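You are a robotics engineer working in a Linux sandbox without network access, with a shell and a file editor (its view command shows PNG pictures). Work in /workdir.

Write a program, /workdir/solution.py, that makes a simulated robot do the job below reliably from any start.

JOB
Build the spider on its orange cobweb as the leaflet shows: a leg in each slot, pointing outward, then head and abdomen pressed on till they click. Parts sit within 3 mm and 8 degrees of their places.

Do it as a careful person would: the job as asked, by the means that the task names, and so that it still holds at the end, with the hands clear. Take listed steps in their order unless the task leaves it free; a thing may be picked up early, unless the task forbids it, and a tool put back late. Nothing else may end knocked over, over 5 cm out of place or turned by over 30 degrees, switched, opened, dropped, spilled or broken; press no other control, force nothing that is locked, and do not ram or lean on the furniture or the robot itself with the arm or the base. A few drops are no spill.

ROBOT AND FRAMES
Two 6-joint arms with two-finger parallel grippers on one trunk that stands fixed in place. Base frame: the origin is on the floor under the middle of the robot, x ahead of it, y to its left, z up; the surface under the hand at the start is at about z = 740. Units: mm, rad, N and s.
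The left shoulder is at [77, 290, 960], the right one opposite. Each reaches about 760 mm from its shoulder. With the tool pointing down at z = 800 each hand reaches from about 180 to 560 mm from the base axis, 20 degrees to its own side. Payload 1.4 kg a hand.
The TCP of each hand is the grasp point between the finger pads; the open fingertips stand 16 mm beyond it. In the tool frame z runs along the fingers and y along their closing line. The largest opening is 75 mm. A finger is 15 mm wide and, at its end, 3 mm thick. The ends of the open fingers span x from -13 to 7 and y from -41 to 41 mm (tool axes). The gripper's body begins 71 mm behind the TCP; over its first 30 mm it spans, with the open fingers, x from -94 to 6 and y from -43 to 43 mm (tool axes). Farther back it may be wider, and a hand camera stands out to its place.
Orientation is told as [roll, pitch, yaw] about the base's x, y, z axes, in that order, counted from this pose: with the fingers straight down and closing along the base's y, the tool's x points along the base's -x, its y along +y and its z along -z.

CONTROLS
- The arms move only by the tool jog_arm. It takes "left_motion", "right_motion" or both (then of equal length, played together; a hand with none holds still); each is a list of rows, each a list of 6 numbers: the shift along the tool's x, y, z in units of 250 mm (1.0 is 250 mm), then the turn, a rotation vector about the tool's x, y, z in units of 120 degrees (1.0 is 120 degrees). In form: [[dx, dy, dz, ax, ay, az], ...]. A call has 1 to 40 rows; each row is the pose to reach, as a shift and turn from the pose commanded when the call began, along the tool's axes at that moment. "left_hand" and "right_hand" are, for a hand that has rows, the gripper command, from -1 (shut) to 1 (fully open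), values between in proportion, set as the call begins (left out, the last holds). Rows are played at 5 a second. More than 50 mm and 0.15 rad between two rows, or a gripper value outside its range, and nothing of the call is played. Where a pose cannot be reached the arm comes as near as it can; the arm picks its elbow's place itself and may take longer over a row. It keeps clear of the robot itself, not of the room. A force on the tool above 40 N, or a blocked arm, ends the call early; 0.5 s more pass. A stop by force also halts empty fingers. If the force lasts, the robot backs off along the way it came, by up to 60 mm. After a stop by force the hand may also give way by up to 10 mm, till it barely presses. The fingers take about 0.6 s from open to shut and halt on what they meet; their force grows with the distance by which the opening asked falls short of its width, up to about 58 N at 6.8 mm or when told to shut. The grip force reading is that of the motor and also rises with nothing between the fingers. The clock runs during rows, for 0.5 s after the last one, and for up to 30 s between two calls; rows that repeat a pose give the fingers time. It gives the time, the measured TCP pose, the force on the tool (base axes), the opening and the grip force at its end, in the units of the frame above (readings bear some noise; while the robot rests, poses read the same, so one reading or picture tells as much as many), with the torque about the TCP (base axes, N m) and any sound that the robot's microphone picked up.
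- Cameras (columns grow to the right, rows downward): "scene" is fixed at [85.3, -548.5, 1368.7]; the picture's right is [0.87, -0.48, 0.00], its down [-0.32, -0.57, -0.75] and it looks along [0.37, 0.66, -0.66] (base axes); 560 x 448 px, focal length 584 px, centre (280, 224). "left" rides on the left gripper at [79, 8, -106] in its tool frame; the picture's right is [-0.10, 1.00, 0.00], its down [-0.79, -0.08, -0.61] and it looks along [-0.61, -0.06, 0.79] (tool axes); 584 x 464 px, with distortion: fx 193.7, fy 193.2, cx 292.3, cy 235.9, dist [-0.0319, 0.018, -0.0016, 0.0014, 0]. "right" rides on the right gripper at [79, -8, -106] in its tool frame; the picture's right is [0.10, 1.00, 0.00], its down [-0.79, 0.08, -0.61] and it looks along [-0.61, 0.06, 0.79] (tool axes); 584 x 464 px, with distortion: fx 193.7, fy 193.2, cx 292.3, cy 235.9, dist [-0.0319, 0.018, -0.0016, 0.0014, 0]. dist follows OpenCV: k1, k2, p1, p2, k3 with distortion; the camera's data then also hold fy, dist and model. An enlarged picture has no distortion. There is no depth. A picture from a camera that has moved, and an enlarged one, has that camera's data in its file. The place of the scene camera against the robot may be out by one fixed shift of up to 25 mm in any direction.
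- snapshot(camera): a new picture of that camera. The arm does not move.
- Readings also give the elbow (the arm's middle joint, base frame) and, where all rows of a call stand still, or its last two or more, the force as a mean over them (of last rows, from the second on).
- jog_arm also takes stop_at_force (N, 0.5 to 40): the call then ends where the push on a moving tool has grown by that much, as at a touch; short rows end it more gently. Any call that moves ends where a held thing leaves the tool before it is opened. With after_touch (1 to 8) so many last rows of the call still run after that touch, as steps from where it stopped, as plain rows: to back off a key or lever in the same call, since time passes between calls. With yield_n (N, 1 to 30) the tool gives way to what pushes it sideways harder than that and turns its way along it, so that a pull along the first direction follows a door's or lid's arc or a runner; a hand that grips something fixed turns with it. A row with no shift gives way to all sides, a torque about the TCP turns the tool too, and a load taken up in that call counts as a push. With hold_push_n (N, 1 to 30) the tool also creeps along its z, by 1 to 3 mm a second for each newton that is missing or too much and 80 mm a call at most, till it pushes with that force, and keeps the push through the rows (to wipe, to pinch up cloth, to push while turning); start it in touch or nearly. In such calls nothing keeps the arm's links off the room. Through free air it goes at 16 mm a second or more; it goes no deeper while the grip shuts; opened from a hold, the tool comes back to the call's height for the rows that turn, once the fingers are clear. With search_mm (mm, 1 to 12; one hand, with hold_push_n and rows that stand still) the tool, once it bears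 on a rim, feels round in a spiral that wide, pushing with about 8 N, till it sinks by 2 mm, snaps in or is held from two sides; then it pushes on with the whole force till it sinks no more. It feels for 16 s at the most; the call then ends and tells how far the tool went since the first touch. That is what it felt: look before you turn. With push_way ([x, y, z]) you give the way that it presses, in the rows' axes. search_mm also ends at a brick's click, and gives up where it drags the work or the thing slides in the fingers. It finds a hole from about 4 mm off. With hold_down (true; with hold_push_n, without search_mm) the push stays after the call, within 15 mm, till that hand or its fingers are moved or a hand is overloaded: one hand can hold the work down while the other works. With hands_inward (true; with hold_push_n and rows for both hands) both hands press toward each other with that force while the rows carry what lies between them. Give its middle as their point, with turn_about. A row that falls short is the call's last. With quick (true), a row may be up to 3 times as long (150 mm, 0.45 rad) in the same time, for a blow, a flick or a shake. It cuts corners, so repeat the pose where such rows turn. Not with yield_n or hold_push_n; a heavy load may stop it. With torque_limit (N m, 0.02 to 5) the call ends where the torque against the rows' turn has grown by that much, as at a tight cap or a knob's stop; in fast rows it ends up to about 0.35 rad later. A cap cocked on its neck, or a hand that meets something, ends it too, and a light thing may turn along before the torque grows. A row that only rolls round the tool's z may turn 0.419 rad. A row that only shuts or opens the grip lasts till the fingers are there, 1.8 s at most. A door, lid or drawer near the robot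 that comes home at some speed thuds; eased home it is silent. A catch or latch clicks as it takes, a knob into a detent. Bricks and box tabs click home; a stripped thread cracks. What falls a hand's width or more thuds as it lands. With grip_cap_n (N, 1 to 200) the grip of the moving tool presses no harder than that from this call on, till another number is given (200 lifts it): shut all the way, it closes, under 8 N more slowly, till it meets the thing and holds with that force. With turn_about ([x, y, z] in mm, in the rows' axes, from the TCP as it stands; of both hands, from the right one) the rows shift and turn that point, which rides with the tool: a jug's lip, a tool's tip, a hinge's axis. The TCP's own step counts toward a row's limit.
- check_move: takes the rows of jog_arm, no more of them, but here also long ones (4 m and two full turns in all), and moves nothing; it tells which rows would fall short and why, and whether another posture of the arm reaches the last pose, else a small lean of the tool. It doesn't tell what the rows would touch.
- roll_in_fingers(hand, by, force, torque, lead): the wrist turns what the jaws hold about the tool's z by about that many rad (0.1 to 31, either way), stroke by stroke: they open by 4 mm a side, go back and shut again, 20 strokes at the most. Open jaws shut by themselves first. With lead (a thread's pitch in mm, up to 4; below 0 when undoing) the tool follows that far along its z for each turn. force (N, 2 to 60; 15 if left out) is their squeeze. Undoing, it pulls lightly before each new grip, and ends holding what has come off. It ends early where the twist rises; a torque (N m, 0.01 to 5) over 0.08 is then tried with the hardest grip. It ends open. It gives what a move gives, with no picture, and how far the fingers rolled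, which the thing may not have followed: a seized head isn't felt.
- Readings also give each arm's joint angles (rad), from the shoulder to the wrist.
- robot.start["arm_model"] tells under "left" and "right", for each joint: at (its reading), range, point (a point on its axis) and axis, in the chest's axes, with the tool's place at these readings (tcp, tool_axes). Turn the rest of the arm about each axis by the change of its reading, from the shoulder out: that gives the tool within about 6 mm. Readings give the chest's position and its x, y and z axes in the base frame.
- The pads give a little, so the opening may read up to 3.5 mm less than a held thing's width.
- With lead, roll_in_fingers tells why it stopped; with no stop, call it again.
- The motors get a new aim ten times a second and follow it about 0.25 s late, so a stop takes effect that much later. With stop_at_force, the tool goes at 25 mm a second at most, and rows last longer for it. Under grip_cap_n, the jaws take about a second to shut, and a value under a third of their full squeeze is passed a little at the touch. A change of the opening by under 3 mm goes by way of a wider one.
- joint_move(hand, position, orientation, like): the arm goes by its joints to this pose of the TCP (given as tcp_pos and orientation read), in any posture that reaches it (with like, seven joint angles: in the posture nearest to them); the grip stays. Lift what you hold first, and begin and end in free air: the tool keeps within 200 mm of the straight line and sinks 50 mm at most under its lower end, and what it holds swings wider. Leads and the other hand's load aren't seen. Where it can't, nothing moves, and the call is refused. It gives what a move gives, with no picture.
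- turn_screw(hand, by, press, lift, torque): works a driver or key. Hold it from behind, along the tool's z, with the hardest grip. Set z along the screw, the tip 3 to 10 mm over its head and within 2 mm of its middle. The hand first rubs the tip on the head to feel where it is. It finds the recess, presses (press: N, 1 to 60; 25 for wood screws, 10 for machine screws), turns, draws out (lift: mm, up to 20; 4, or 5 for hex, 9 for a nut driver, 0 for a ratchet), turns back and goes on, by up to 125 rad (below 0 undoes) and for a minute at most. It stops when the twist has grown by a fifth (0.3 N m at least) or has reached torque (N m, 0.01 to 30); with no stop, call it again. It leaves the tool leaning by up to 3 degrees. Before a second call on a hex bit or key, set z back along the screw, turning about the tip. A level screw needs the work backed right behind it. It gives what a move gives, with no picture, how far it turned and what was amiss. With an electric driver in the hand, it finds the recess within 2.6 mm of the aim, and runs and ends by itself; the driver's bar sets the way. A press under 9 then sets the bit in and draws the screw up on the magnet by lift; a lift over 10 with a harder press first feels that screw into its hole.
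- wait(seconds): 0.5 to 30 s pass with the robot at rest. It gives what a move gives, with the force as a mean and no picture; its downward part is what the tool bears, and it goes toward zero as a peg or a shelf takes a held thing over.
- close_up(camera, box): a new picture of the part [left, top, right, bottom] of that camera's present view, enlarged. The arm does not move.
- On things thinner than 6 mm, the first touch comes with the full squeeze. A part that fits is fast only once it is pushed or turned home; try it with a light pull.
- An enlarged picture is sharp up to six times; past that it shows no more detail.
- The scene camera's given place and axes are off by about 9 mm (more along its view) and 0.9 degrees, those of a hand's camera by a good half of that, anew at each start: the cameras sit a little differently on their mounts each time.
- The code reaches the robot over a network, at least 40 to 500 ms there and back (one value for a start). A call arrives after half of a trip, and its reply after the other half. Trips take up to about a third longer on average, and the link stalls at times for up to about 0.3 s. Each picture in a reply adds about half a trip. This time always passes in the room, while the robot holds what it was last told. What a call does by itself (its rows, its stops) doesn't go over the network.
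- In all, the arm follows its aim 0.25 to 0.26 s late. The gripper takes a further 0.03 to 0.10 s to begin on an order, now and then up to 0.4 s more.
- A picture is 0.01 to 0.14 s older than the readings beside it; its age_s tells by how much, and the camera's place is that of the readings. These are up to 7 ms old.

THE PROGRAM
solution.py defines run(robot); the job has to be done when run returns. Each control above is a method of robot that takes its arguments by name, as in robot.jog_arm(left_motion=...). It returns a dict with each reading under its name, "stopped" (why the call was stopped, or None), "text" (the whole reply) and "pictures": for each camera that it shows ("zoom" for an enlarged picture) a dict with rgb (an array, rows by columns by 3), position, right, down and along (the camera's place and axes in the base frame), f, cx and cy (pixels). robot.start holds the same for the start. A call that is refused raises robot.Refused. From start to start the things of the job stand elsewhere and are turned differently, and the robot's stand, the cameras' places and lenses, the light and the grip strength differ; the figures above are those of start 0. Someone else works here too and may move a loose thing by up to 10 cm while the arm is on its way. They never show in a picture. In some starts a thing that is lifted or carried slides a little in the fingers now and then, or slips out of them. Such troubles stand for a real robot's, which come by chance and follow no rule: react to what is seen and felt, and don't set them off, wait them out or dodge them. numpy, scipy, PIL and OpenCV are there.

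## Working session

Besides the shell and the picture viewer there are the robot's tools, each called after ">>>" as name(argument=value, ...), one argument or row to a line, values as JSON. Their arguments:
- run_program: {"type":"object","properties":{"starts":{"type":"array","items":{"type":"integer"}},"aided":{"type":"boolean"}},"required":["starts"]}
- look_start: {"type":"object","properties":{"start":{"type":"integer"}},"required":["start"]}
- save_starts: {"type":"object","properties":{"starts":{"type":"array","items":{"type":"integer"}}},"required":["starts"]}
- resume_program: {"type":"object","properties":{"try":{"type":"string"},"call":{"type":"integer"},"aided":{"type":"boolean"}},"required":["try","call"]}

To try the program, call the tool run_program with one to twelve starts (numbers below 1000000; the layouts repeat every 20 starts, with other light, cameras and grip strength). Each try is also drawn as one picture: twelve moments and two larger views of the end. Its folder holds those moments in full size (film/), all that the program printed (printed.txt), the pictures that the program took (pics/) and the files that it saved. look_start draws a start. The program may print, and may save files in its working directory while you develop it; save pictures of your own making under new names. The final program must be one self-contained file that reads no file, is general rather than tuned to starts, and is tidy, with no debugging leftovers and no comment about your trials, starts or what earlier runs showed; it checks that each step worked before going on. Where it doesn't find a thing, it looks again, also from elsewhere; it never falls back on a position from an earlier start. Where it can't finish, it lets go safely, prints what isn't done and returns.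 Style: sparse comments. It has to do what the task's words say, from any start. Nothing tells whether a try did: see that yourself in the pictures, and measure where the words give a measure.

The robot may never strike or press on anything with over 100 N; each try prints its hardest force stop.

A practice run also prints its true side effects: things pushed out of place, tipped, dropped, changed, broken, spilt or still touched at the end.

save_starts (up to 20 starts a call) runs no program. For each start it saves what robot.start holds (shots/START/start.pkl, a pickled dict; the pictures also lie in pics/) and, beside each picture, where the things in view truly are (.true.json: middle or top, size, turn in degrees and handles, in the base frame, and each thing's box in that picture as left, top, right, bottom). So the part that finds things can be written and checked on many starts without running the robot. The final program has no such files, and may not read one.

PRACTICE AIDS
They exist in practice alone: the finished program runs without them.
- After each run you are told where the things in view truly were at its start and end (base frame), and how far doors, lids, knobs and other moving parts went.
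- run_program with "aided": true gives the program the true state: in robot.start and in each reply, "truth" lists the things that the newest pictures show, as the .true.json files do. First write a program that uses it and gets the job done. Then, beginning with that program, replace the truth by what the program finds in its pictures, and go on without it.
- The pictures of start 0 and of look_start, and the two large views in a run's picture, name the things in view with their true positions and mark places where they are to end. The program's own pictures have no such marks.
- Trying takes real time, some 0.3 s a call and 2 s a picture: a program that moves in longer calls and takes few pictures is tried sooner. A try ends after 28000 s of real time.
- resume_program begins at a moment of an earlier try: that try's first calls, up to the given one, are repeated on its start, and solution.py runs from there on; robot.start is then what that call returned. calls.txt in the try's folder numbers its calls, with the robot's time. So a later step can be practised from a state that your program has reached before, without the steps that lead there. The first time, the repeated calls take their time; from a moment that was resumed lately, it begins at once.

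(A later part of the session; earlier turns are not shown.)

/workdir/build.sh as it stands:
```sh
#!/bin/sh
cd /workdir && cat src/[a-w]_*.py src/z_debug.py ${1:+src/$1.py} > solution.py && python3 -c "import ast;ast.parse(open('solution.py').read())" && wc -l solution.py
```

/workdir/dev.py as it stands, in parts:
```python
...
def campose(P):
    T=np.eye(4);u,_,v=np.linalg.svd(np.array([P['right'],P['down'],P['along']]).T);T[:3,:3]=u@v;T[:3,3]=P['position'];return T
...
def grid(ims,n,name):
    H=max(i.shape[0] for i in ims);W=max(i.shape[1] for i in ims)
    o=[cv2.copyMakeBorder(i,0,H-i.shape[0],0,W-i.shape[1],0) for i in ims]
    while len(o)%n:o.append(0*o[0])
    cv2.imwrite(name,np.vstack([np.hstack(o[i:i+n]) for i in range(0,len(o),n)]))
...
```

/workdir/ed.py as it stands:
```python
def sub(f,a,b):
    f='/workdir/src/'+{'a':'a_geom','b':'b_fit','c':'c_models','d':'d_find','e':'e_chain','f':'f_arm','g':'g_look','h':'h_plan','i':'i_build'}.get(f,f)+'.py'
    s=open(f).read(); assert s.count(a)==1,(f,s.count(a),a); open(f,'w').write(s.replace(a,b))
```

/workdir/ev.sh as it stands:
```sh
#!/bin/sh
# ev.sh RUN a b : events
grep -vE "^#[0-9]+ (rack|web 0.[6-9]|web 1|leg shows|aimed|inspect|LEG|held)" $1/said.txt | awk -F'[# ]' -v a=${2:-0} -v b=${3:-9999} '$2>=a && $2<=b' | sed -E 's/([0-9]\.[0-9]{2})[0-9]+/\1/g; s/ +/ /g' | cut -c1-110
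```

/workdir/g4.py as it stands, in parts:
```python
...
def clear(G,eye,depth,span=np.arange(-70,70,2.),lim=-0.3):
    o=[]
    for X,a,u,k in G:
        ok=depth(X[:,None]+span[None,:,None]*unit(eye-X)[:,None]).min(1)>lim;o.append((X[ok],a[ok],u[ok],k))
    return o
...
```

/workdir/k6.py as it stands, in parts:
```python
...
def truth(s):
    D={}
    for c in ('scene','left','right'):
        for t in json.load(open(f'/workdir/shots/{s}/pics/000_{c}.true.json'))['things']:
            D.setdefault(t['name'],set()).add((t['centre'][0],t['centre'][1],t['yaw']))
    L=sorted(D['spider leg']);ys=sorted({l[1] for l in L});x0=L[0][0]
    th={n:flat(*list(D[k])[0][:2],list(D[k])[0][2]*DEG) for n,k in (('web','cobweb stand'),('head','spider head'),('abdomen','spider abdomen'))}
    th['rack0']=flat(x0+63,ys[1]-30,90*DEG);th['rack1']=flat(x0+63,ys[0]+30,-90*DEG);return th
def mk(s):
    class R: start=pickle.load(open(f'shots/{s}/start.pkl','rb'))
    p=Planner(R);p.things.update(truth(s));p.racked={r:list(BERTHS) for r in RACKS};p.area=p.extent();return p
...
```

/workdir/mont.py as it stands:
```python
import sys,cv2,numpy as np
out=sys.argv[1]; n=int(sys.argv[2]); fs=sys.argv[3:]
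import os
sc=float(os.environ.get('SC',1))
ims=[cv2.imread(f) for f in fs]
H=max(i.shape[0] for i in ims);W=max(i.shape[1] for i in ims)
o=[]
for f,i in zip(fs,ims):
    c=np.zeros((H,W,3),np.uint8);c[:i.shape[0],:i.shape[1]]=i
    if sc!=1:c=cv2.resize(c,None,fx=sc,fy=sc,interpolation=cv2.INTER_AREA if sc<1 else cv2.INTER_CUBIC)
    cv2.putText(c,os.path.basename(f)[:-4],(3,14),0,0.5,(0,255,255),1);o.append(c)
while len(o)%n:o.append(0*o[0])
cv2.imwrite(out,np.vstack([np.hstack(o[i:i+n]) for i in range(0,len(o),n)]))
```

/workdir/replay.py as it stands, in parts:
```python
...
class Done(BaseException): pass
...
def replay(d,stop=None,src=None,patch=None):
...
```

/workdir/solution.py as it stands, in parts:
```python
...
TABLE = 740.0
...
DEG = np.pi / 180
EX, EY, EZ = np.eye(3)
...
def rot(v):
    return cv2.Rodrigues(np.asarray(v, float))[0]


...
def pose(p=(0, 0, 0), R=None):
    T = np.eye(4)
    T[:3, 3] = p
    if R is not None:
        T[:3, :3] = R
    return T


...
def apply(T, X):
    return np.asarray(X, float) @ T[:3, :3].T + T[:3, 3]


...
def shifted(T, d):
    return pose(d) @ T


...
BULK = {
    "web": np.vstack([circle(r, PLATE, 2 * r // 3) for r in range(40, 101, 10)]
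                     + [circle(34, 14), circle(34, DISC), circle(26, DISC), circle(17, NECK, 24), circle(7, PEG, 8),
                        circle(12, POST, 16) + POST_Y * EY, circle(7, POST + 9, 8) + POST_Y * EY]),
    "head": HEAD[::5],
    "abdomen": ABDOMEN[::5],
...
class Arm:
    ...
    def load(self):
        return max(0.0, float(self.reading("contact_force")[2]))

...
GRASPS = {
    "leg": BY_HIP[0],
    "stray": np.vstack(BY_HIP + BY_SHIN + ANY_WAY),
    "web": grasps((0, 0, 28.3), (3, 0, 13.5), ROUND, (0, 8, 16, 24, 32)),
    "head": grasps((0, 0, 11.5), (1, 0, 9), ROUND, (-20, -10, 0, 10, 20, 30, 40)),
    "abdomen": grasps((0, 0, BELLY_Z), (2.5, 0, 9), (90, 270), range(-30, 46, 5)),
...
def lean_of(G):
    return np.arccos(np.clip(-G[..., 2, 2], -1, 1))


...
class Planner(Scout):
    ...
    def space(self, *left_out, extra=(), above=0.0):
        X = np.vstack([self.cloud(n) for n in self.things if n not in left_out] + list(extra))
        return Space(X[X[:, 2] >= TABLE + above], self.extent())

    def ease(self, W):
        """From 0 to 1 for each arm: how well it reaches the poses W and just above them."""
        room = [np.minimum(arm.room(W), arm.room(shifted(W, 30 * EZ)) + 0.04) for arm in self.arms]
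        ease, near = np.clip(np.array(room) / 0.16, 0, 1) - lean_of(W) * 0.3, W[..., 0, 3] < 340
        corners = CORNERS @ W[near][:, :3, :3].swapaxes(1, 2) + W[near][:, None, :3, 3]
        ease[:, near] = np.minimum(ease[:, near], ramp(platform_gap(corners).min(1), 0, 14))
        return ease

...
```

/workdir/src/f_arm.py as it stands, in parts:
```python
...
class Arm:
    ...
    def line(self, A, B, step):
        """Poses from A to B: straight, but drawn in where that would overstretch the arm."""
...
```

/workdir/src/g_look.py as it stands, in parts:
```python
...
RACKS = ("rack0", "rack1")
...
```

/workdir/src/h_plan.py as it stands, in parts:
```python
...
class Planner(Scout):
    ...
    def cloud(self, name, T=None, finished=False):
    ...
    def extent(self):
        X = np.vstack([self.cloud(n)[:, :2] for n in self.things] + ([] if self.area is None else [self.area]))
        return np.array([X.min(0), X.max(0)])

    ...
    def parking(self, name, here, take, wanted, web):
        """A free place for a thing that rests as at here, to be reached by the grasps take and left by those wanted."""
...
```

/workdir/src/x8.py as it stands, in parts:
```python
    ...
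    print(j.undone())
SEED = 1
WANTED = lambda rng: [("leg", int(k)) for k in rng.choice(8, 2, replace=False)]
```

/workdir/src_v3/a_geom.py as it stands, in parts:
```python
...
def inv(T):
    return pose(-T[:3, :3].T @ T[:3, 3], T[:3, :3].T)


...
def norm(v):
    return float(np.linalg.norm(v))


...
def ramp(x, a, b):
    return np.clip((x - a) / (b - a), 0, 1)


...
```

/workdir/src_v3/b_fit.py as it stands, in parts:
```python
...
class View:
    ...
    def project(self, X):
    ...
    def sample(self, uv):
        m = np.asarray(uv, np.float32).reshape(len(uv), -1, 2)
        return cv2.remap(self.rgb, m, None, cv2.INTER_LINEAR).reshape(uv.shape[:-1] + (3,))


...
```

```bash
cd /workdir && python3 - <<'E'
from ed import sub
sub('e','''        """Joint angles for any number of poses, and the room left to a limit (rad, or 100 mm of reach)."""''',
'''        """Joint angles for any number of poses, and the reach to spare before the arm gets unsteady (in 100 mm)."""''')
sub('e','(self.upper + self.fore - far) / 100','(self.upper + self.fore - far - 7) / 100')
E
time python3 k6.py
```

```text
0 (388 -3 -93) 0.93 h0.74 a0.00 regrasp (223 -85 91) (262 -111 171) 0.95 2.7s
1 (449 -23 -85) 0.62 h0.00 regrasp (603 5 117) (295 -111 137) 0.80 a0.56 1.1s
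2 (380 -22 -92) 0.94 h0.00 regrasp (217 -222 11) (249 -220 71) 0.45 a-0.00 regrasp (552 -10 122) (549 -115 42) 0.76 10.0s
3 (519 -20 89) -0.00 -> (449 0 89) 0.84 carry 0.87 h0.95 a0.43 5.9s
4 (519 -22 -86) 0.00 -> (439 -12 -86) 0.90 head (373 24 -95) (349 144 -95) abdo (352 -88 -47) (349 -186 -47) carry 0.87 h0.95 a0.90 11.5s
5 (423 80 87) 0.00 -> (363 100 42) 0.84 carry 1.00 h0.80 a0.90 6.7s
6 (502 -20 -87) 0.00 -> (442 -10 -87) 0.90 head (336 -21 -61) (338 -156 -61) carry 0.92 h0.95 a0.69 5.0s
7 (525 -34 91) -0.00 -> (445 -4 91) 0.84 abdo (329 -79 -38) (317 -126 -18) carry 0.87 h0.95 a0.84 13.9s
8 (550 30 1) -0.00 -> (400 30 1) 0.90 abdo (378 30 116) (346 208 116) carry 0.87 h0.18 regrasp (329 -214 174) (331 -212 134) 0.80 a0.84 23.3s
9 (490 -26 -86) 0.00 -> (440 -16 -86) 0.82 abdo (320 -13 -134) (317 -141 -134) carry 1.00 h0.95 a0.90 5.1s
10 (527 -19 13) -0.00 -> (447 1 73) 0.79 head (350 -29 -42) (348 150 -42) carry 0.87 h0.88 a0.92 17.9s
11 (490 49 -92) 0.00 -> (420 19 -92) 0.92 carry 1.00 h0.59 a0.44 3.6s
12 (370 23 -91) 0.92 h0.95 a0.95 0.0s
13 (481 -24 -97) -0.00 -> (441 -14 -97) 0.82 carry 1.00 h0.75 a0.90 1.2s
14 (501 50 -89) -0.00 -> (441 20 -89) 0.75 carry 1.00 h0.95 a0.23 regrasp (319 -60 -101) (314 -106 -141) 0.90 5.9s
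15 (476 -7 -87) 0.20 -> (446 -7 -87) 0.90 abdo (318 -40 169) (293 -96 -151) carry 1.00 h0.43 a0.90 3.4s
16 (526 36 10) -0.00 -> (436 16 70) 0.87 head (342 85 58) (283 104 58) carry 0.87 h0.95 a1.00 21.2s
17 (388 0 -90) 0.93 h0.06 regrasp (232 93 -40) (249 143 -100) 0.73 a0.00 regrasp (525 -197 156) (519 -97 -164) 0.95 2.2s
18 (444 23 -101) 0.87 h0.62 a0.00 regrasp (276 -4 -135) (259 -1 -175) 0.90 0.3s
19 (453 34 -93) 0.16 -> (433 24 -78) 0.82 carry 1.00 h0.84 a0.34 regrasp (319 -181 -54) (321 -183 -134) 0.90 0.9s
real	2m27.993s
user	2m15.740s
sys	0m0.538s
```

```bash
cd /workdir && python3 - <<'E'
from ed import sub
sub('e','far - 7) / 100','far - 5) / 100')
E
sed -i 's/^SEED = 1/SEED = 2/' src/x8.py && ./build.sh x8
```

```text
2118 solution.py
```

>>> run_program(
  starts=[14,15,20,23,26,36],
)

```text
start 14: the program ran to its end; ended at 693 s after 318 calls; force stops 0; side effects: none; picture: runs/026_start14/film.png
truly, at the start (base frame, mm): cobweb stand middle [501.0, 50.0, 760.0], turned -89.0 degrees; spider leg middle [438.0, 204.0, 772.0], turned 90.0 degrees; spider leg middle [480.0, 204.0, 772.0], turned 90.0 degrees; spider leg middle [522.0, 204.0, 772.0], turned 90.0 degrees; spider leg middle [564.0, 204.0, 772.0], turned 90.0 degrees; spider leg middle [438.0, -140.0, 772.0], turned -90.0 degrees; spider leg middle [480.0, -140.0, 772.0], turned -90.0 degrees; spider leg middle [522.0, -140.0, 772.0], turned -90.0 degrees; spider leg middle [564.0, -140.0, 772.0], turned -90.0 degrees; spider head middle [363.0, 136.0, 753.0], turned -90.0 degrees; spider abdomen middle [319.0, -60.0, 761.0], turned -101.0 degrees; pelvis middle [366.0, -408.0, 753.0], turned -80.0 degrees; ribcage middle [371.0, -308.0, 765.0], turned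 -98.0 degrees; grinning skull middle [452.0, -378.0, 773.0], turned -105.0 degrees; backbone middle [451.0, -288.0, 758.0], turned -70.0 degrees; graveyard plinth middle [501.0, -543.0, 771.0], turned -90.0 degrees
truly, at the end (base frame, mm): cobweb stand middle [439.0, 12.0, 760.0], turned 0.0 degrees; spider leg middle [476.0, 52.0, 776.0], turned 47.0 degrees; spider leg middle [387.0, -5.0, 776.0], turned -162.0 degrees; spider leg middle [492.0, 26.0, 776.0], turned 14.0 degrees; spider leg middle [404.0, -30.0, 776.0], turned -130.0 degrees; spider leg middle [491.0, -4.0, 776.0], turned -17.0 degrees; spider leg middle [400.0, 52.0, 776.0], turned 134.0 degrees; spider leg middle [475.0, -29.0, 776.0], turned -49.0 degrees; spider leg middle [385.0, 25.0, 776.0], turned 166.0 degrees; spider head middle [439.0, 12.0, 785.0], turned -1.0 degrees; spider abdomen middle [438.0, 79.0, 777.0], turned 0.0 degrees; pelvis middle [366.0, -408.0, 753.0], turned -80.0 degrees; ribcage middle [371.0, -308.0, 765.0], turned -98.0 degrees; grinning skull middle [452.0, -378.0, 773.0], turned -105.0 degrees; backbone middle [451.0, -288.0, 758.0], turned -70.0 degrees; graveyard plinth middle [501.0, -543.0, 771.0], turned -90.0 degrees
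let fall leg
Setback: injected
let fall leg
Setback: injected
[]
calls 318 pics 111 cpu 86

start 15: the program ran to its end; ended at 831 s after 401 calls; force stops 0; side effects: none; picture: runs/026_start15/film.png
truly, at the start (base frame, mm): cobweb stand middle [476.0, -7.0, 760.0], turned -87.0 degrees; spider leg middle [438.0, 154.0, 772.0], turned 90.0 degrees; spider leg middle [480.0, 154.0, 772.0], turned 90.0 degrees; spider leg middle [522.0, 154.0, 772.0], turned 90.0 degrees; spider leg middle [564.0, 154.0, 772.0], turned 90.0 degrees; spider leg middle [438.0, -190.0, 772.0], turned -90.0 degrees; spider leg middle [480.0, -190.0, 772.0], turned -90.0 degrees; spider leg middle [522.0, -190.0, 772.0], turned -90.0 degrees; spider leg middle [564.0, -190.0, 772.0], turned -90.0 degrees; spider head middle [291.0, 86.0, 753.0], turned 9.0 degrees; spider abdomen middle [318.0, -40.0, 761.0], turned 169.0 degrees; pelvis middle [366.0, -458.0, 753.0], turned -80.0 degrees; ribcage middle [371.0, -358.0, 765.0], turned -98.0 degrees; grinning skull middle [452.0, -428.0, 773.0], turned -105.0 degrees; backbone middle [451.0, -338.0, 758.0], turned -70.0 degrees; graveyard plinth middle [501.0, -593.0, 771.0], turned -90.0 degrees
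truly, at the end (base frame, mm): cobweb stand middle [448.0, -1.0, 760.0], turned -86.0 degrees; spider leg middle [458.0, 53.0, 776.0], turned 80.0 degrees; spider leg middle [485.0, 40.0, 776.0], turned 48.0 degrees; spider leg middle [435.0, -54.0, 776.0], turned -104.0 degrees; spider leg middle [409.0, -39.0, 776.0], turned -136.0 degrees; spider leg middle [404.0, 32.0, 776.0], turned 143.0 degrees; spider leg middle [428.0, 50.0, 776.0], turned 112.0 degrees; spider leg middle [490.0, -37.0, 776.0], turned -40.0 degrees; spider leg middle [465.0, -53.0, 776.0], turned -72.0 degrees; spider head middle [448.0, -1.0, 785.0], turned -86.0 degrees; spider abdomen middle [515.0, 3.0, 777.0], turned -87.0 degrees; ribcage middle [371.0, -358.0, 765.0], turned -98.0 degrees; pelvis middle [366.0, -458.0, 753.0], turned -80.0 degrees; grinning skull middle [452.0, -428.0, 773.0], turned -105.0 degrees; backbone middle [451.0, -338.0, 758.0], turned -70.0 degrees; leg bone middle [564.0, -369.0, 767.0], turned 180.0 degrees
let fall leg
Setback: injected
let fall leg
Setback: injected
[]
calls 401 pics 123 cpu 112

start 20: the program ran to its end; ended at 1048 s after 451 calls; force stops 0; side effects: none; picture: runs/026_start20/film.png
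truly, at the start (base frame, mm): cobweb stand middle [388.0, -3.0, 760.0], turned -93.0 degrees; spider leg middle [338.0, 154.0, 772.0], turned 90.0 degrees; spider leg middle [380.0, 154.0, 772.0], turned 90.0 degrees; spider leg middle [422.0, 154.0, 772.0], turned 90.0 degrees; spider leg middle [464.0, 154.0, 772.0], turned 90.0 degrees; spider leg middle [338.0, -190.0, 772.0], turned -90.0 degrees; spider leg middle [380.0, -190.0, 772.0], turned -90.0 degrees; spider leg middle [422.0, -190.0, 772.0], turned -90.0 degrees; spider leg middle [464.0, -190.0, 772.0], turned -90.0 degrees; spider head middle [263.0, 145.0, 753.0], turned 0.0 degrees; spider abdomen middle [223.0, -85.0, 761.0], turned 91.0 degrees; backbone middle [351.0, -338.0, 758.0], turned -70.0 degrees; ribcage middle [271.0, -358.0, 765.0], turned -98.0 degrees; leg bone middle [464.0, -331.0, 767.0], turned 180.0 degrees; leg bone middle [464.0, -369.0, 767.0], turned 180.0 degrees; grinning skull middle [352.0, -428.0, 773.0], turned -105.0 degrees
truly, at the end (base frame, mm): cobweb stand middle [387.0, -3.0, 760.0], turned -94.0 degrees; spider leg middle [428.0, 33.0, 776.0], turned 41.0 degrees; spider leg middle [402.0, 50.0, 776.0], turned 74.0 degrees; spider leg middle [423.0, -43.0, 776.0], turned -48.0 degrees; spider leg middle [367.0, -54.0, 776.0], turned -111.0 degrees; spider leg middle [343.0, -36.0, 776.0], turned -143.0 degrees; spider leg middle [347.0, 35.0, 776.0], turned 135.0 degrees; spider leg middle [373.0, 50.0, 776.0], turned 105.0 degrees; spider leg middle [397.0, -57.0, 776.0], turned -80.0 degrees; spider head middle [387.0, -3.0, 785.0], turned -93.0 degrees; spider abdomen middle [453.0, -7.0, 777.0], turned -93.0 degrees; ribcage middle [271.0,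 -358.0, 765.0], turned -98.0 degrees; grinning skull middle [352.0, -428.0, 773.0], turned -105.0 degrees; pelvis middle [266.0, -458.0, 753.0], turned -80.0 degrees; backbone middle [351.0, -338.0, 758.0], turned -70.0 degrees; leg bone middle [464.0, -369.0, 767.0], turned 180.0 degrees
let fall leg
Setback: injected
let fall leg
Setback: injected
[]
calls 451 pics 151 cpu 138

start 23: the program ran to its end; ended at 852 s after 414 calls; force stops 0; side effects: none; picture: runs/026_start23/film.png
truly, at the start (base frame, mm): cobweb stand middle [519.0, -20.0, 760.0], turned 89.0 degrees; spider leg middle [388.0, 154.0, 772.0], turned 90.0 degrees; spider leg middle [430.0, 154.0, 772.0], turned 90.0 degrees; spider leg middle [472.0, 154.0, 772.0], turned 90.0 degrees; spider leg middle [514.0, 154.0, 772.0], turned 90.0 degrees; spider leg middle [388.0, -190.0, 772.0], turned -90.0 degrees; spider leg middle [430.0, -190.0, 772.0], turned -90.0 degrees; spider leg middle [472.0, -190.0, 772.0], turned -90.0 degrees; spider leg middle [514.0, -190.0, 772.0], turned -90.0 degrees; spider head middle [306.0, 127.0, 753.0], turned -130.0 degrees; spider abdomen middle [312.0, -52.0, 761.0], turned -46.0 degrees; ribcage middle [321.0, -358.0, 765.0], turned -98.0 degrees; backbone middle [401.0, -338.0, 758.0], turned -70.0 degrees; leg bone middle [514.0, -331.0, 767.0], turned 180.0 degrees; grinning skull middle [402.0, -428.0, 773.0], turned -105.0 degrees; leg bone middle [514.0, -369.0, 767.0], turned 180.0 degrees
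truly, at the end (base frame, mm): cobweb stand middle [497.0, -13.0, 760.0], turned 89.0 degrees; spider leg middle [485.0, 41.0, 776.0], turned 103.0 degrees; spider leg middle [515.0, 40.0, 776.0], turned 72.0 degrees; spider leg middle [458.0, -51.0, 776.0], turned -136.0 degrees; spider leg middle [483.0, -66.0, 776.0], turned -105.0 degrees; spider leg middle [459.0, 26.0, 776.0], turned 135.0 degrees; spider leg middle [513.0, -65.0, 776.0], turned -73.0 degrees; spider leg middle [539.0, -48.0, 776.0], turned -41.0 degrees; spider leg middle [540.0, 22.0, 776.0], turned 40.0 degrees; spider head middle [497.0, -13.0, 785.0], turned 89.0 degrees; spider abdomen middle [430.0, -12.0, 777.0], turned 90.0 degrees; ribcage middle [321.0, -358.0, 765.0], turned -98.0 degrees; pelvis middle [316.0, -458.0, 753.0], turned -80.0 degrees; grinning skull middle [402.0, -428.0, 773.0], turned -105.0 degrees; backbone middle [401.0, -338.0, 758.0], turned -70.0 degrees; leg bone middle [514.0, -369.0, 767.0], turned 180.0 degrees
let fall leg
Setback: injected
let fall leg
Setback: injected
[]
calls 414 pics 134 cpu 128

start 26: the program ran to its end; ended at 260 s after 99 calls; force stops 0; side effects: none; picture: runs/026_start26/film.png
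truly, at the start (base frame, mm): cobweb stand middle [502.0, -20.0, 760.0], turned -87.0 degrees; spider leg middle [438.0, 154.0, 772.0], turned 90.0 degrees; spider leg middle [480.0, 154.0, 772.0], turned 90.0 degrees; spider leg middle [522.0, 154.0, 772.0], turned 90.0 degrees; spider leg middle [564.0, 154.0, 772.0], turned 90.0 degrees; spider leg middle [438.0, -190.0, 772.0], turned -90.0 degrees; spider leg middle [480.0, -190.0, 772.0], turned -90.0 degrees; spider leg middle [522.0, -190.0, 772.0], turned -90.0 degrees; spider leg middle [564.0, -190.0, 772.0], turned -90.0 degrees; spider head middle [336.0, -21.0, 753.0], turned -61.0 degrees; spider abdomen middle [357.0, 156.0, 761.0], turned -131.0 degrees; pelvis middle [366.0, -458.0, 753.0], turned -80.0 degrees; ribcage middle [371.0, -358.0, 765.0], turned -98.0 degrees; grinning skull middle [452.0, -428.0, 773.0], turned -105.0 degrees; backbone middle [451.0, -338.0, 758.0], turned -70.0 degrees; graveyard plinth middle [501.0, -593.0, 771.0], turned -90.0 degrees
truly, at the end (base frame, mm): cobweb stand middle [466.0, 0.0, 760.0], turned -85.0 degrees; spider leg middle [438.0, 154.0, 772.0], turned 90.0 degrees; spider leg middle [480.0, 154.0, 772.0], turned 90.0 degrees; spider leg middle [522.0, 154.0, 772.0], turned 90.0 degrees; spider leg middle [564.0, 154.0, 772.0], turned 90.0 degrees; spider leg middle [438.0, -190.0, 772.0], turned -90.0 degrees; spider leg middle [480.0, -190.0, 772.0], turned -90.0 degrees; spider leg middle [522.0, -190.0, 772.0], turned -90.0 degrees; spider leg middle [509.0, -82.0, 748.0], turned -13.0 degrees; spider head middle [346.0, -146.0, 754.0], turned -59.0 degrees; spider abdomen middle [357.0, 156.0, 761.0], turned -131.0 degrees; ribcage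 middle [371.0, -358.0, 765.0], turned -98.0 degrees; pelvis middle [366.0, -458.0, 753.0], turned -80.0 degrees; grinning skull middle [452.0, -428.0, 773.0], turned -105.0 degrees; backbone middle [451.0, -338.0, 758.0], turned -70.0 degrees; leg bone middle [564.0, -369.0, 767.0], turned 180.0 degrees
let fall leg
Setback: injected
Setback: found no free place for the stray
Setback: found no free place for the stray
Setback: found no free place for the stray
Setback: found no free place for the stray
Setback: found no free place for the stray
Setback: found no free place for the stray
Setback: found no free place for the stray
Setback: found no free place for the stray
Setback: found no free place for the stray
Setback: found no free place for the stray
Setback: found no free place for the stray
Setback: found no free place for the stray
Setback: found no free place for the stray
Setback: found no free place for the stray
Setback: found no free place for the stray
Setback: found no free place for the stray
Setback: found no free place for the stray
Setback: found no free place for the stray
Setback: found no free place for the stray
Setback: found no free place for the stray
Setback: found no free place for the stray
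['8 of the legs', 'head', 'abdomen']
calls 99 pics 36 cpu 68

start 36: the program ran to its end; ended at 1252 s after 502 calls; force stops 0; side effects: none; picture: runs/026_start36/film.png
truly, at the start (base frame, mm): cobweb stand middle [526.0, 36.0, 760.0], turned 10.0 degrees; spider leg middle [388.0, 204.0, 772.0], turned 90.0 degrees; spider leg middle [430.0, 204.0, 772.0], turned 90.0 degrees; spider leg middle [472.0, 204.0, 772.0], turned 90.0 degrees; spider leg middle [514.0, 204.0, 772.0], turned 90.0 degrees; spider leg middle [388.0, -140.0, 772.0], turned -90.0 degrees; spider leg middle [430.0, -140.0, 772.0], turned -90.0 degrees; spider leg middle [472.0, -140.0, 772.0], turned -90.0 degrees; spider leg middle [514.0, -140.0, 772.0], turned -90.0 degrees; spider head middle [342.0, 85.0, 753.0], turned 58.0 degrees; spider abdomen middle [283.0, -119.0, 761.0], turned 1.0 degrees; pelvis middle [316.0, -408.0, 753.0], turned -80.0 degrees; grinning skull middle [402.0, -378.0, 773.0], turned -105.0 degrees; ribcage middle [321.0, -308.0, 765.0], turned -98.0 degrees; backbone middle [401.0, -288.0, 758.0], turned -70.0 degrees; graveyard plinth middle [451.0, -543.0, 771.0], turned -90.0 degrees
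truly, at the end (base frame, mm): cobweb stand middle [450.0, 1.0, 760.0], turned 101.0 degrees; spider leg middle [419.0, -44.0, 776.0], turned -125.0 degrees; spider leg middle [428.0, 51.0, 776.0], turned 114.0 degrees; spider leg middle [404.0, 31.0, 776.0], turned 147.0 degrees; spider leg middle [447.0, -54.0, 776.0], turned -93.0 degrees; spider leg middle [498.0, -26.0, 776.0], turned -30.0 degrees; spider leg middle [476.0, -47.0, 776.0], turned -61.0 degrees; spider leg middle [457.0, 55.0, 776.0], turned 83.0 degrees; spider leg middle [485.0, 43.0, 776.0], turned 52.0 degrees; spider head middle [450.0, 1.0, 785.0], turned 100.0 degrees; spider abdomen middle [384.0, -12.0, 777.0], turned 101.0 degrees; ribcage middle [321.0, -308.0, 765.0], turned -98.0 degrees; pelvis middle [316.0, -408.0, 753.0], turned -80.0 degrees; grinning skull middle [402.0, -378.0, 773.0], turned -105.0 degrees; backbone middle [401.0, -288.0, 758.0], turned -70.0 degrees; leg bone middle [514.0, -319.0, 767.0], turned 180.0 degrees
let fall leg
Setback: injected
let fall leg
Setback: injected
Setback: the head stands otherwise than charted
Setback: the abdomen is not where it was
[]
calls 502 pics 162 cpu 211
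```

```bash
cd /workdir && ./ev.sh runs/026_start26 | head -20; ./ev.sh runs/026_start14 | head -8; for s in 14 15 20 23 36; do grep -hE "FOUND|STRAY|ASIDE|SIDE|taker|INTO rack|LET" runs/026_start$s/said.txt | sed -E 's/([0-9]\.[0-9]{2})[0-9]+/\1/g; s/ +/ /g' | cut -c1-90; echo; done
```

```text
#24 web(511.4 -29.7 0.0 y-87.9 t0.0) rack0(514.2 112.9 0.0 y88.5 t0.0) rack1(508.2 -170.1 0.0 y-91.4 t0.0) hea
#24 CARRY head right (355.4 -16.5 0.0 y-60.1 t0.0) (357.3 -152.5 0.0 y-60.1 t0.0) 0
#28 head 0.80 135 [ 3.54 -13.01 -1.05 0.56 0.12 -2.55]
#32 in hand 0.75 102 [ 1.74 0. -0.43 -0.12 -0.73 -0.23] 45.5
#35 set down (357.6 -152.4 -2.6 y-60.3 t0.5) 6.1 45.5
#39 head 0.79 134 [-1.18 -3.04 -1.3 0.28 0.03 -0.25]
#39 CARRY web right (511.4 -29.7 0.0 y-87.9 t0.0) (471.4 -9.7 0.0 y-87.9 t0.0) 16
#47 set down (471.8 -9.0 -1.0 y-87.8 t0.1) 5.6 32.7
#58 INTO web 0
#59 LET FALL leg (481.1 -104.5 92.9 y16.4 t13.2)
#61 TROUBLE injected
#61 DROPPED leg
#83 FOUND (515.0 -93.3 5.8 y-18.5 t87.2)
#83 STRAY right any 0.98 4.04 [0. 0. 0.]
#86 stray 0.74 106 [-2.03 0.16 2.44 -0.91 0.14 0.05]
#87 reached [-1.11 0.38 -0.21 -0.11 -0.15 0.06] 1.8
#90 TROUBLE found no free place for the stray
#91 TROUBLE found no free place for the stray
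#91 TROUBLE found no free place for the stray
#91 TROUBLE found no free place for the stray
#29 web(498.9 49.3 0.0 y-89.5 t0.0) rack0(499.2 172.5 0.0 y89.6 t0.0) rack1(497.4 -109.6 0.0 y-90.3 t0.0) head
#29 CARRY web left (498.9 49.3 0.0 y-89.5 t0.0) (428.9 19.3 0.0 y0.5 t0.0) 0
#37 set down (429.8 18.4 0.1 y0.4 t0.2) 4.9 32.7
#48 INTO web 0
#49 LET FALL leg (494.8 122.3 95.5 y20.8 t3.0)
#51 TROUBLE injected
#51 DROPPED leg
#72 FOUND (511.2 140.6 14.0 y-110.5 t107.6)
#49 LET FALL leg (494.8 122.3 95.5 y20.8 t3.0)
#72 FOUND (511.2 140.6 14.0 y-110.5 t107.6)
#72 STRAY right right 0.95 28.97 [0. 0. 0.]
#86 taker sees 0.37 [-0.94 -0.77 -1.2 1.34 -0.12 4.62]
#93 SIDE 0.61 0.88 [ 0.49 0. 1.13 0. -0.46 -0. ]
#185 LET FALL leg (453.6 -0.2 23.1 y-49.5 t0.4)

#105 LET FALL leg (449.8 29.1 34.3 y80.7 t0.3)
#129 FOUND (449.9 89.2 7.8 y82.9 t89.7)
#129 STRAY left any 0.25 11.81 [0. 0. 0.]
#137 ASIDE stray (301.4 122.1 5.3 y20.0 t90.0) False
#145 STRAY left any 0.27 0.42 [0. 0. 0.]
#152 ASIDE stray (301.4 122.1 5.3 y20.0 t90.0) False
#159 STRAY right right 0.78 10.50 [0. 0. 0.]
#173 taker sees 0.41 [-2.11 -2.2 -3.27 -1.54 0.39 0.49]
#180 SIDE 0.60 0.95 [ 0.49 -0. 0.09 -0. -1.11 0. ]
#270 LET FALL leg (452.9 -12.6 23.6 y-71.2 t0.3)
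#295 FOUND (469.3 -69.2 30.5 y-70.8 t3.8)
#295 STRAY right hip 0.99 1.23 [0. 0. 0.]
#305 SIDE 0.61 0.83 [-1.05 0. 2.39 0. -3.2 -0. ]

#97 LET FALL leg (382.9 20.5 91.8 y103.6 t0.7)
#121 FOUND (317.5 65.9 6.6 y-32.6 t87.8)
#121 STRAY left any 0.96 7.76 [34.64 20. 2. ]
#129 ASIDE stray (262.7 -189.9 5.3 y40.0 t90.0) False
#135 STRAY right right 1.00 0.18 [0. 0. 0.]
#149 taker sees 0.39 [-3.21 1.88 -0.24 -2.02 0.91 -0.26]
#156 SIDE 0.55 0.86 [ 1.57 0. 1.03 0. -1.55 -0. ]
#239 LET FALL leg (407.1 72.3 93.5 y27.0 t8.5)
#262 FOUND (404.6 91.9 22.9 y-5.1 t40.6)
#262 STRAY left any 0.82 34.42 [0. 0. 0.]
#270 ASIDE stray (304.3 -180.9 5.3 y-160.0 t90.0) False
#276 STRAY left left 0.99 10.99 [0. 0. 0.]
#289 taker sees 0.43 [-0.9 1.34 1.76 1.23 0.94 0.12]
#296 SIDE 0.64 0.80 [ 0.73 0. -2.66 0. -2.24 -0. ]

#91 LET FALL leg (472.3 -34.3 21.7 y-105.4 t0.2)
#115 FOUND (462.3 -74.9 41.8 y-104.1 t11.4)
#115 STRAY right any 0.96 8.58 [0. 0. 0.]
#122 ASIDE stray (323.7 -236.8 19.1 y144.5 t31.7) True
#148 FOUND (311.6 -212.2 4.6 y155.9 t89.0)
#148 STRAY right any 0.90 11.11 [0. 0. 0.]
#155 ASIDE stray (339.8 -166.1 5.3 y-160.0 t90.0) False
#161 STRAY left left 1.00 10.62 [0. 0. 0.]
#175 taker sees 0.41 [-2.09 -0.54 0.25 0.68 0.89 0.19]
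#182 SIDE 0.67 0.90 [ 2.24 -0. -1.66 -0. -1.38 0. ]
#246 LET FALL leg (498.8 -4.9 97.2 y32.7 t1.3)
#270 FOUND (647.7 130.1 3.7 y14.6 t90.6)
#270 STRAY left any 0.63 37.94 [0. 0. 0.]
#278 ASIDE stray (297.6 73.9 5.3 y0.0 t90.0) False
#285 STRAY left left 0.53 9.12 [0. 0. 0.]
#298 taker sees 0.59 [-1.16 4.28 -2.42 0.42 -0.4 -0. ]
#305 SIDE 0.82 0.88 [ 2.72 -0. -0.37 -0. -0.5 0. ]

#112 LET FALL leg (435.6 29.2 93.4 y-80.0 t1.9)
#135 FOUND (420.0 96.3 6.3 y-120.2 t94.5)
#135 STRAY left left 0.97 5.99 [0. 0. 0.]
#149 taker sees 0.45 [-1.84 0.28 0.43 1.7 0.85 -0.14]
#156 SIDE 0.69 0.89 [-0.61 0. -1.43 0. -1.42 -0. ]
#199 LET FALL leg (440.3 134.5 97.4 y62.8 t0.7)
#222 FOUND (403.9 67.7 25.8 y59.4 t131.6)
#222 STRAY left any 0.96 8.37 [0. 0. 0.]
#230 ASIDE stray (273.5 208.9 28.1 y97.5 t133.9) True
#255 FOUND (408.2 28.2 35.8 y145.7 t0.1)
#255 STRAY right hip 1.00 0.05 [ -0. -20. 2.]
#265 SIDE 0.53 0.72 [-3.34 0. 4.31 0. -4.24 -0. ]
#309 FOUND (313.1 205.4 3.0 y25.2 t88.9)
#309 STRAY left left 0.62 1.12 [0. 0. 0.]
#323 taker sees 0.64 [-1.88 3.03 -1.37 0.42 0.77 0.73]
#330 SIDE 0.54 0.76 [-0.19 -0. 2.86 -0. -0.97 0. ]
```

```bash
cd /workdir && ls runs/026_start26/film | head -20; SC=0.8 python3 mont.py pics/a.png 3 shots/6/pics/000_scene.png shots/0/pics/000_scene.png shots/14/pics/000_scene.png shots/3/pics/000_scene.png shots/17/pics/000_scene.png shots/5/pics/000_scene.png
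```

```text
00_0s.png
01_17s.png
02_38s.png
03_55s.png
04_82s.png
05_101s.png
06_116s.png
07_141s.png
08_160s.png
09_178s.png
10_241s.png
11_260s.png
```

View /workdir/pics/a.png

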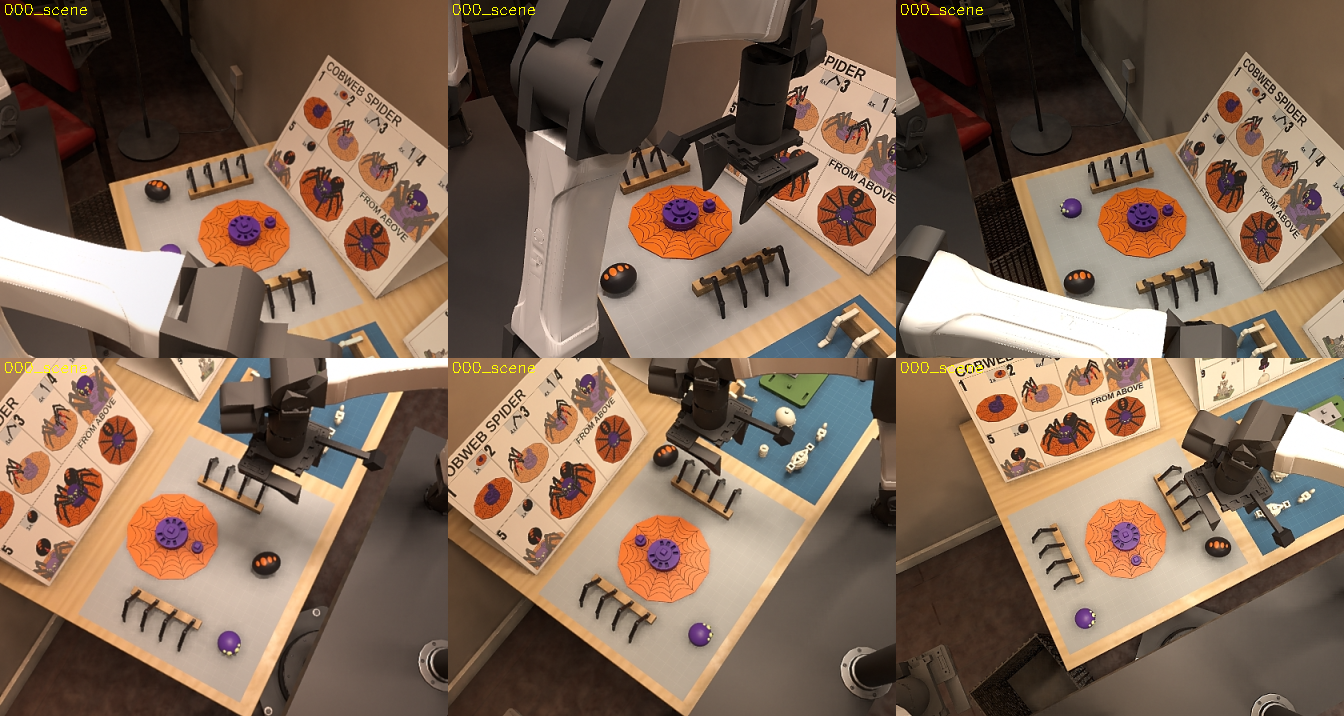

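```bash
cd /workdir && cat replay.py
```

```text
"""replay.py RUN [module]: runs the current solution.py on the logged replies of RUN"""
import pickle,glob,sys,json,os,numpy as np,cv2
class Done(BaseException): pass
class Replay:
    class Refused(Exception): pass
    def __init__(s,d,stop=None):
        s.start,s.log=pickle.load(open(d+'/log.pkl','rb'));s.k=0;s.stop=stop;s.d=d
        s.files=sorted(f for f in glob.glob(d+'/pics/*.png') if not os.path.basename(f).startswith('000'))
        s.start=dict(s.start,pictures={c:s.pic(d+f'/pics/000_{c}.png') for c in('left','right','scene')});s.n=0
    def pic(s,f):
        P=json.load(open(f[:-4]+'.json'));P['rgb']=cv2.imread(f)[...,::-1].copy();return P
    def __getattr__(s,c):
        def f(**a):
            if s.k>=len(s.log) or s.k==s.stop: raise Done()
            c0,a0,o=s.log[s.k];s.k+=1
            if c0!=c: print('DIVERGED at',s.k,c0,c);raise Done()
            if isinstance(o,str): raise s.Refused(o)
            o=dict(o)
            if o.get('pictures'):
                (key,p),=o['pictures'].items();s.file=s.files[s.n];o['pictures']={key:dict(p,rgb=s.pic(s.file)['rgb'])};s.n+=1
            return o
        return f
def replay(d,stop=None,src=None,patch=None):
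    G={'__name__':'sol'};exec(compile(open(src or d+'/solution.py').read(),'sol','exec'),G)
    if patch: patch(G)
    R=Replay(d,stop);J=[];init=G['Scout'].__init__
    def grab(self,r): J.append(self);init(self,r)
    G['Scout'].__init__=grab
    try: G['run'](R)
    except Done: pass
    return G,J[0],R
def picfile(d,k):
    st,log=pickle.load(open(d+'/log.pkl','rb'));files=sorted(f for f in glob.glob(d+'/pics/*.png') if not os.path.basename(f).startswith('000'))
    return files[sum(c[0] in('snapshot','close_up') for c in log[:k])-1]
if __name__=='__main__':
    if sys.argv[1]=='pic': print(*[picfile(sys.argv[2],int(k)) for k in sys.argv[3:]])
    else: replay(sys.argv[1],src='solution.py',patch=lambda G:G.update(ECHO=True))
```

```bash
cd /workdir && cat > w7.py <<'E'
from replay import *
import pickle
def patch(G):
    def stop(self,*a):
        pickle.dump((dict(self.things),self.area,self.racked,self.filled,[x.offsets for x in self.arms],a),open('st.pkl','wb')); raise Done()
    f=G['Planner'].parking
    G['Planner'].parking=lambda self,*a: stop(self,*a) if a[0]=='stray' else f(self,*a)
replay('runs/026_start26',src='solution.py',patch=patch)
E
python3 w7.py >/dev/null; cat > w8.py <<'E'
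from k6 import *
import k6
p=mk(6); th,p.area,p.racked,p.filled,offs,(name,here,take,wanted,web)=pickle.load(open('st.pkl','rb'))
p.things.clear();p.things.update(th)
for a,o in zip(p.arms,offs): a.offsets=o
print(p.area,{n:f(T) for n,T in th.items()},here,np.argwhere(take))
G=GRASPS['stray'][np.argwhere(take)[0,1]]; print(G, lean_of(here@G)/DEG)
now=p.space(name)
middle = apply(here, BULK[name]).mean(0) * [1, 1, 0] + TABLE * EZ
for x in range(260,600,30):
    row=''
    for y in range(-240,241,30):
        best=[0,0]
        for turn in np.arange(0,360,20)*DEG:
            T=pose((x,y,TABLE),rot(EZ*turn))@shifted(here,-middle)
            e=p.ease(T@GRASPS[name]); best[0]=max(best[0],min(np.minimum(take,e).max(),np.minimum(wanted,e).max())); best[1]=max(best[1],np.minimum(take,e).max())
        row+=' %d/%d/%2d'%(best[0]*9.9,best[1]*9.9,min(99,now.tree.query([x,y,TABLE+10])[0]))
    print(x,row)
E
python3 w8.py
```

```text
[[ 332.33 -237.57]
 [ 611.38  182.35]] {'rack0': '(514 112 89)', 'rack1': '(508 -171 -91)', 'abdomen': '(375 155 -132)', 'head': '(354 -153 -61)', 'web': '(472 -10 -88)'} [[  1.     0.     0.   330.  ]
 [  0.     0.    -1.   -56.14]
 [  0.     1.     0.   745.3 ]
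 [  0.     0.     0.     1.  ]] [[ 1 56]]
[[ 0.6  -0.8   0.   10.77]
 [ 0.    0.   -1.   12.36]
 [ 0.8   0.6   0.   33.68]
 [ 0.    0.    0.    1.  ]] 0.0
260  0/9/99 0/9/87 0/9/74 9/9/71 9/9/77 9/9/90 9/9/99 9/9/99 9/9/99 9/9/99 9/9/99 9/9/99 9/9/95 0/1/88 0/0/89 0/0/98 0/0/99
290  0/9/85 5/9/62 8/9/46 8/9/41 9/9/49 9/9/66 9/9/89 9/9/83 9/9/82 9/9/86 9/9/95 9/9/82 9/9/67 7/7/58 2/2/60 0/0/71 0/0/90
320  0/9/70 0/9/43 6/9/21 9/9/11 9/9/24 9/9/48 9/9/60 9/9/53 9/9/52 9/9/57 9/9/68 9/9/61 9/9/41 7/9/29 1/6/31 0/0/48 0/0/71
350  0/9/64 0/9/34 0/9/ 5 5/9/15 9/9/10 9/9/40 9/9/32 9/9/24 9/9/23 9/9/29 9/9/41 9/9/45 9/9/19 3/9/ 2 0/0/ 7 0/0/32 0/0/60
380  0/9/60 0/9/39 0/9/14 0/9/ 4 8/9/18 9/9/23 9/9/ 8 9/9/ 8 9/9/ 7 9/9/ 6 9/9/17 9/9/36 8/9/ 9 0/6/13 0/0/ 4 0/0/30 0/0/59
410  0/9/31 0/9/34 0/9/20 0/9/22 3/9/26 9/9/ 7 9/9/ 6 9/9/ 8 9/9/ 7 9/9/ 7 9/9/ 8 8/9/19 0/9/20 0/0/ 8 0/0/19 0/0/41 0/0/67
440  0/9/ 7 0/9/14 0/9/ 1 0/9/10 4/9/16 8/9/ 7 9/9/ 6 9/9/ 5 9/9/ 4 9/9/ 6 6/9/ 6 4/6/ 8 0/1/ 3 0/0/21 0/0/10 0/0/33 0/0/62
470  0/9/15 0/9/22 0/9/ 1 0/9/11 0/9/12 0/9/ 7 6/9/ 7 9/9/14 9/9/20 7/9/ 6 6/6/ 6 0/3/ 6 0/0/ 2 0/0/25 0/0/14 0/0/35 0/0/63
500  0/9/13 0/9/20 0/9/ 1 0/9/11 0/9/14 0/9/ 8 0/9/ 6 0/9/ 4 2/9/ 6 3/6/ 6 0/0/ 7 0/0/ 7 0/0/ 2 0/0/17 0/0/ 6 0/0/32 0/0/62
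530  0/9/ 5 0/9/16 0/9/ 1 0/9/12 0/9/25 0/9/ 6 0/9/ 7 0/9/ 7 0/4/ 6 0/0/ 6 0/0/ 6 0/0/12 0/0/ 2 0/0/17 0/0/ 8 0/0/34 0/0/63
560  0/9/29 0/9/28 0/9/ 1 0/9/13 0/9/41 0/8/19 0/6/ 7 0/0/ 7 0/0/ 6 0/0/ 8 0/0/13 0/0/11 0/0/ 2 0/0/23 0/0/17 0/0/39 0/0/66
590  0/9/58 0/9/28 0/9/ 4 0/6/14 0/0/44 0/1/42 0/0/28 0/0/20 0/0/19 0/0/25 0/0/37 0/0/11 0/0/ 2 0/0/18 0/0/12 0/0/36 0/0/65
```

```bash
cd /workdir && cat > w9.py <<'E'
from k6 import *
ims=[]
for s in (14,3,17):
    P=load(f'shots/{s}/pics/000_scene'); v=View(P); cam=campose(P); th=truth(s)
    mid=(th['rack0'][:3,3]+th['rack1'][:3,3])/2
    X=np.stack(np.meshgrid(np.arange(-300,250,1.),np.arange(-350,350,1.),[0],indexing='ij'),-1)[:,:,0]+mid
    im=np.clip(v.sample(v.project(apply(inv(cam),X))),0,255).astype(np.uint8)[...,::-1].copy()
    for x in range(-300,250,50): cv2.line(im,(0,x+300),(700,x+300),(0,200,0),1); cv2.putText(im,str(x),(2,x+298),0,0.4,(0,255,255))
    for y in range(-350,350,50): cv2.line(im,(y+350,0),(y+350,550),(0,200,0),1); cv2.putText(im,str(y),(y+352,12),0,0.4,(0,255,255))
    ims.append(cv2.resize(im,None,fx=.75,fy=.75,interpolation=cv2.INTER_AREA))
grid(ims,3,'pics/a.png')
E
python3 w9.py
```

```text
(no output)
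```

View /workdir/pics/a.png

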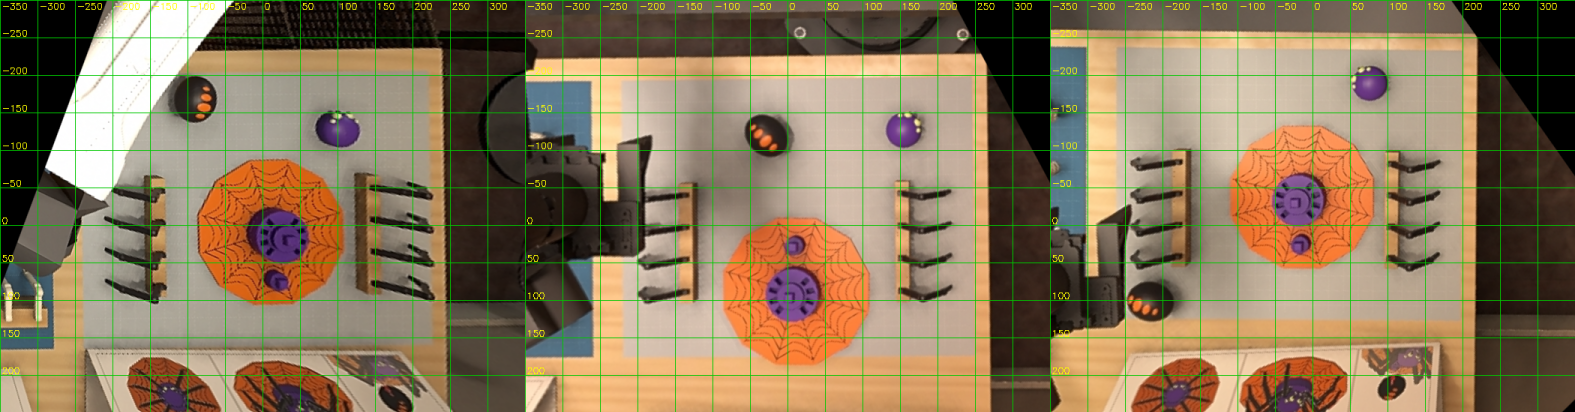

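```bash
cd /workdir && python3 - <<'E'
from ed import sub
sub('h','''        X = np.vstack([self.cloud(n)[:, :2] for n in self.things] + ([] if self.area is None else [self.area]))
''','''        """The part of the table known to be there: under the kit, and the mat in front of the racks."""
        front = sum(self.things[n][:2, 3] for n in RACKS) / 2 - (MAT_FRONT, 0)
        X = np.vstack([self.cloud(n)[:, :2] for n in self.things] + [front if self.area is None else self.area])
''')
sub('h','''PLATFORM = np.array([185.0, 860.0])
''','''PLATFORM, MAT_FRONT = np.array([185.0, 860.0]), 210.0
''')
sub('h','T[0, 3] < self.area[0, 0] + 60','T[0, 3] < self.area[0, 0] + 85')
sub('h','''        costs = np.linalg.norm(spots - middle, axis=1) / 2500 + 0.3 * ramp(free, 75, 45)
''','''        inset = np.minimum(spots[:, :2] - (x0, y0), (x1, y1) - spots[:, :2]).min(1)
        costs = np.linalg.norm(spots - middle, axis=1) / 2500 + 0.3 * ramp(free, 75, 45) + 0.15 * ramp(inset, 40, 0)
''')
E
cat > w8b.py <<'E'
from k6 import *
p=mk(6); th,area,p.racked,p.filled,offs,(name,here,take,wanted,web)=pickle.load(open('st.pkl','rb'))
p.things.clear();p.things.update(th); p.area=None; p.area=p.extent(); print(p.area)
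for a,o in zip(p.arms,offs): a.offsets=o
print(p.parking(name,here,take,wanted,web))
E
python3 w8b.py; python3 k6.py
```

```text
[[ 301.17 -237.58]
 [ 592.34  182.35]]
[[  1.     0.     0.   295.34]
 [  0.     0.    -1.   108.82]
 [  0.     1.     0.   745.3 ]
 [  0.     0.     0.     1.  ]]
0 (388 -3 -93) 0.93 h0.74 a0.00 regrasp (223 -85 91) (261 -111 171) 0.95 1.2s
1 (449 -23 -85) 0.62 h0.00 regrasp (603 5 117) (296 -111 137) 0.80 a0.56 0.4s
2 (380 -22 -92) 0.94 h0.00 regrasp (217 -222 11) (246 -175 -69) 0.37 a-0.00 regrasp (552 -10 122) (531 -100 -178) 0.97 6.3s
3 (519 -20 89) -0.00 -> (449 -10 89) 0.81 carry 0.87 h0.95 a0.60 4.6s
4 (519 -22 -86) 0.00 -> (449 -12 -101) 0.85 head (373 24 -95) (346 129 -95) abdo (352 -88 -47) (346 -156 -47) carry 0.87 h0.95 a0.90 8.2s
5 (423 80 87) 0.00 -> (363 100 42) 0.84 carry 1.00 h0.80 a0.90 4.9s
6 (502 -20 -87) 0.00 -> (442 -10 -87) 0.90 head (336 -21 -61) (346 -156 -61) carry 0.92 h0.95 a0.81 4.0s
7 (525 -34 91) -0.00 -> (455 -4 91) 0.71 carry 0.87 h0.95 a0.74 10.7s
8 (550 30 1) -0.00 -> (410 30 1) 0.85 abdo (378 30 116) (346 193 116) carry 0.87 h0.18 regrasp (329 -214 174) (361 -167 134) 0.95 a0.84 20.9s
9 (490 -26 -86) 0.00 -> (450 -6 -86) 0.87 abdo (320 -13 -134) (346 -156 -134) carry 1.00 h0.95 a0.87 3.3s
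10 (527 -19 13) -0.00 -> (447 1 73) 0.91 head (350 -29 -42) (331 135 -42) carry 0.87 h0.95 a0.92 14.2s
11 (490 49 -92) 0.00 -> (420 39 -77) 0.80 carry 1.00 h0.18 regrasp (332 225 127) (339 194 87) 0.95 a0.95 3.9s
12 (370 23 -91) 0.92 h0.95 a0.95 0.0s
13 (481 -24 -97) -0.00 -> (451 -4 -97) 0.88 carry 1.00 h0.82 a0.90 0.7s
14 (501 50 -89) -0.00 -> (441 20 -89) 0.75 carry 1.00 h0.95 a0.23 regrasp (319 -60 -101) (344 -121 -101) 0.90 5.3s
15 (476 -7 -87) 0.33 -> (446 -7 -87) 0.90 abdo (318 -40 169) (338 -156 -151) carry 1.00 h0.43 a0.90 2.7s
16 (526 36 10) -0.00 -> (436 16 70) 0.87 head (342 85 58) (296 134 58) carry 0.88 h0.95 a1.00 19.5s
17 (388 0 -90) 0.93 h0.06 regrasp (232 93 -40) (261 -112 -60) 0.82 a0.00 regrasp (525 -197 156) (261 -112 176) 0.95 2.1s
18 (444 23 -101) 0.87 h0.69 a0.00 regrasp (276 -4 -135) (276 -31 -155) 0.90 0.3s
19 (453 34 -93) 0.27 -> (433 24 -78) 0.82 carry 1.00 h0.84 a0.47 0.7s
```

```bash
cd /workdir && ./build.sh x4 && rm -rf src_v4 && cp -r src src_v4
```

```text
2097 solution.py
```

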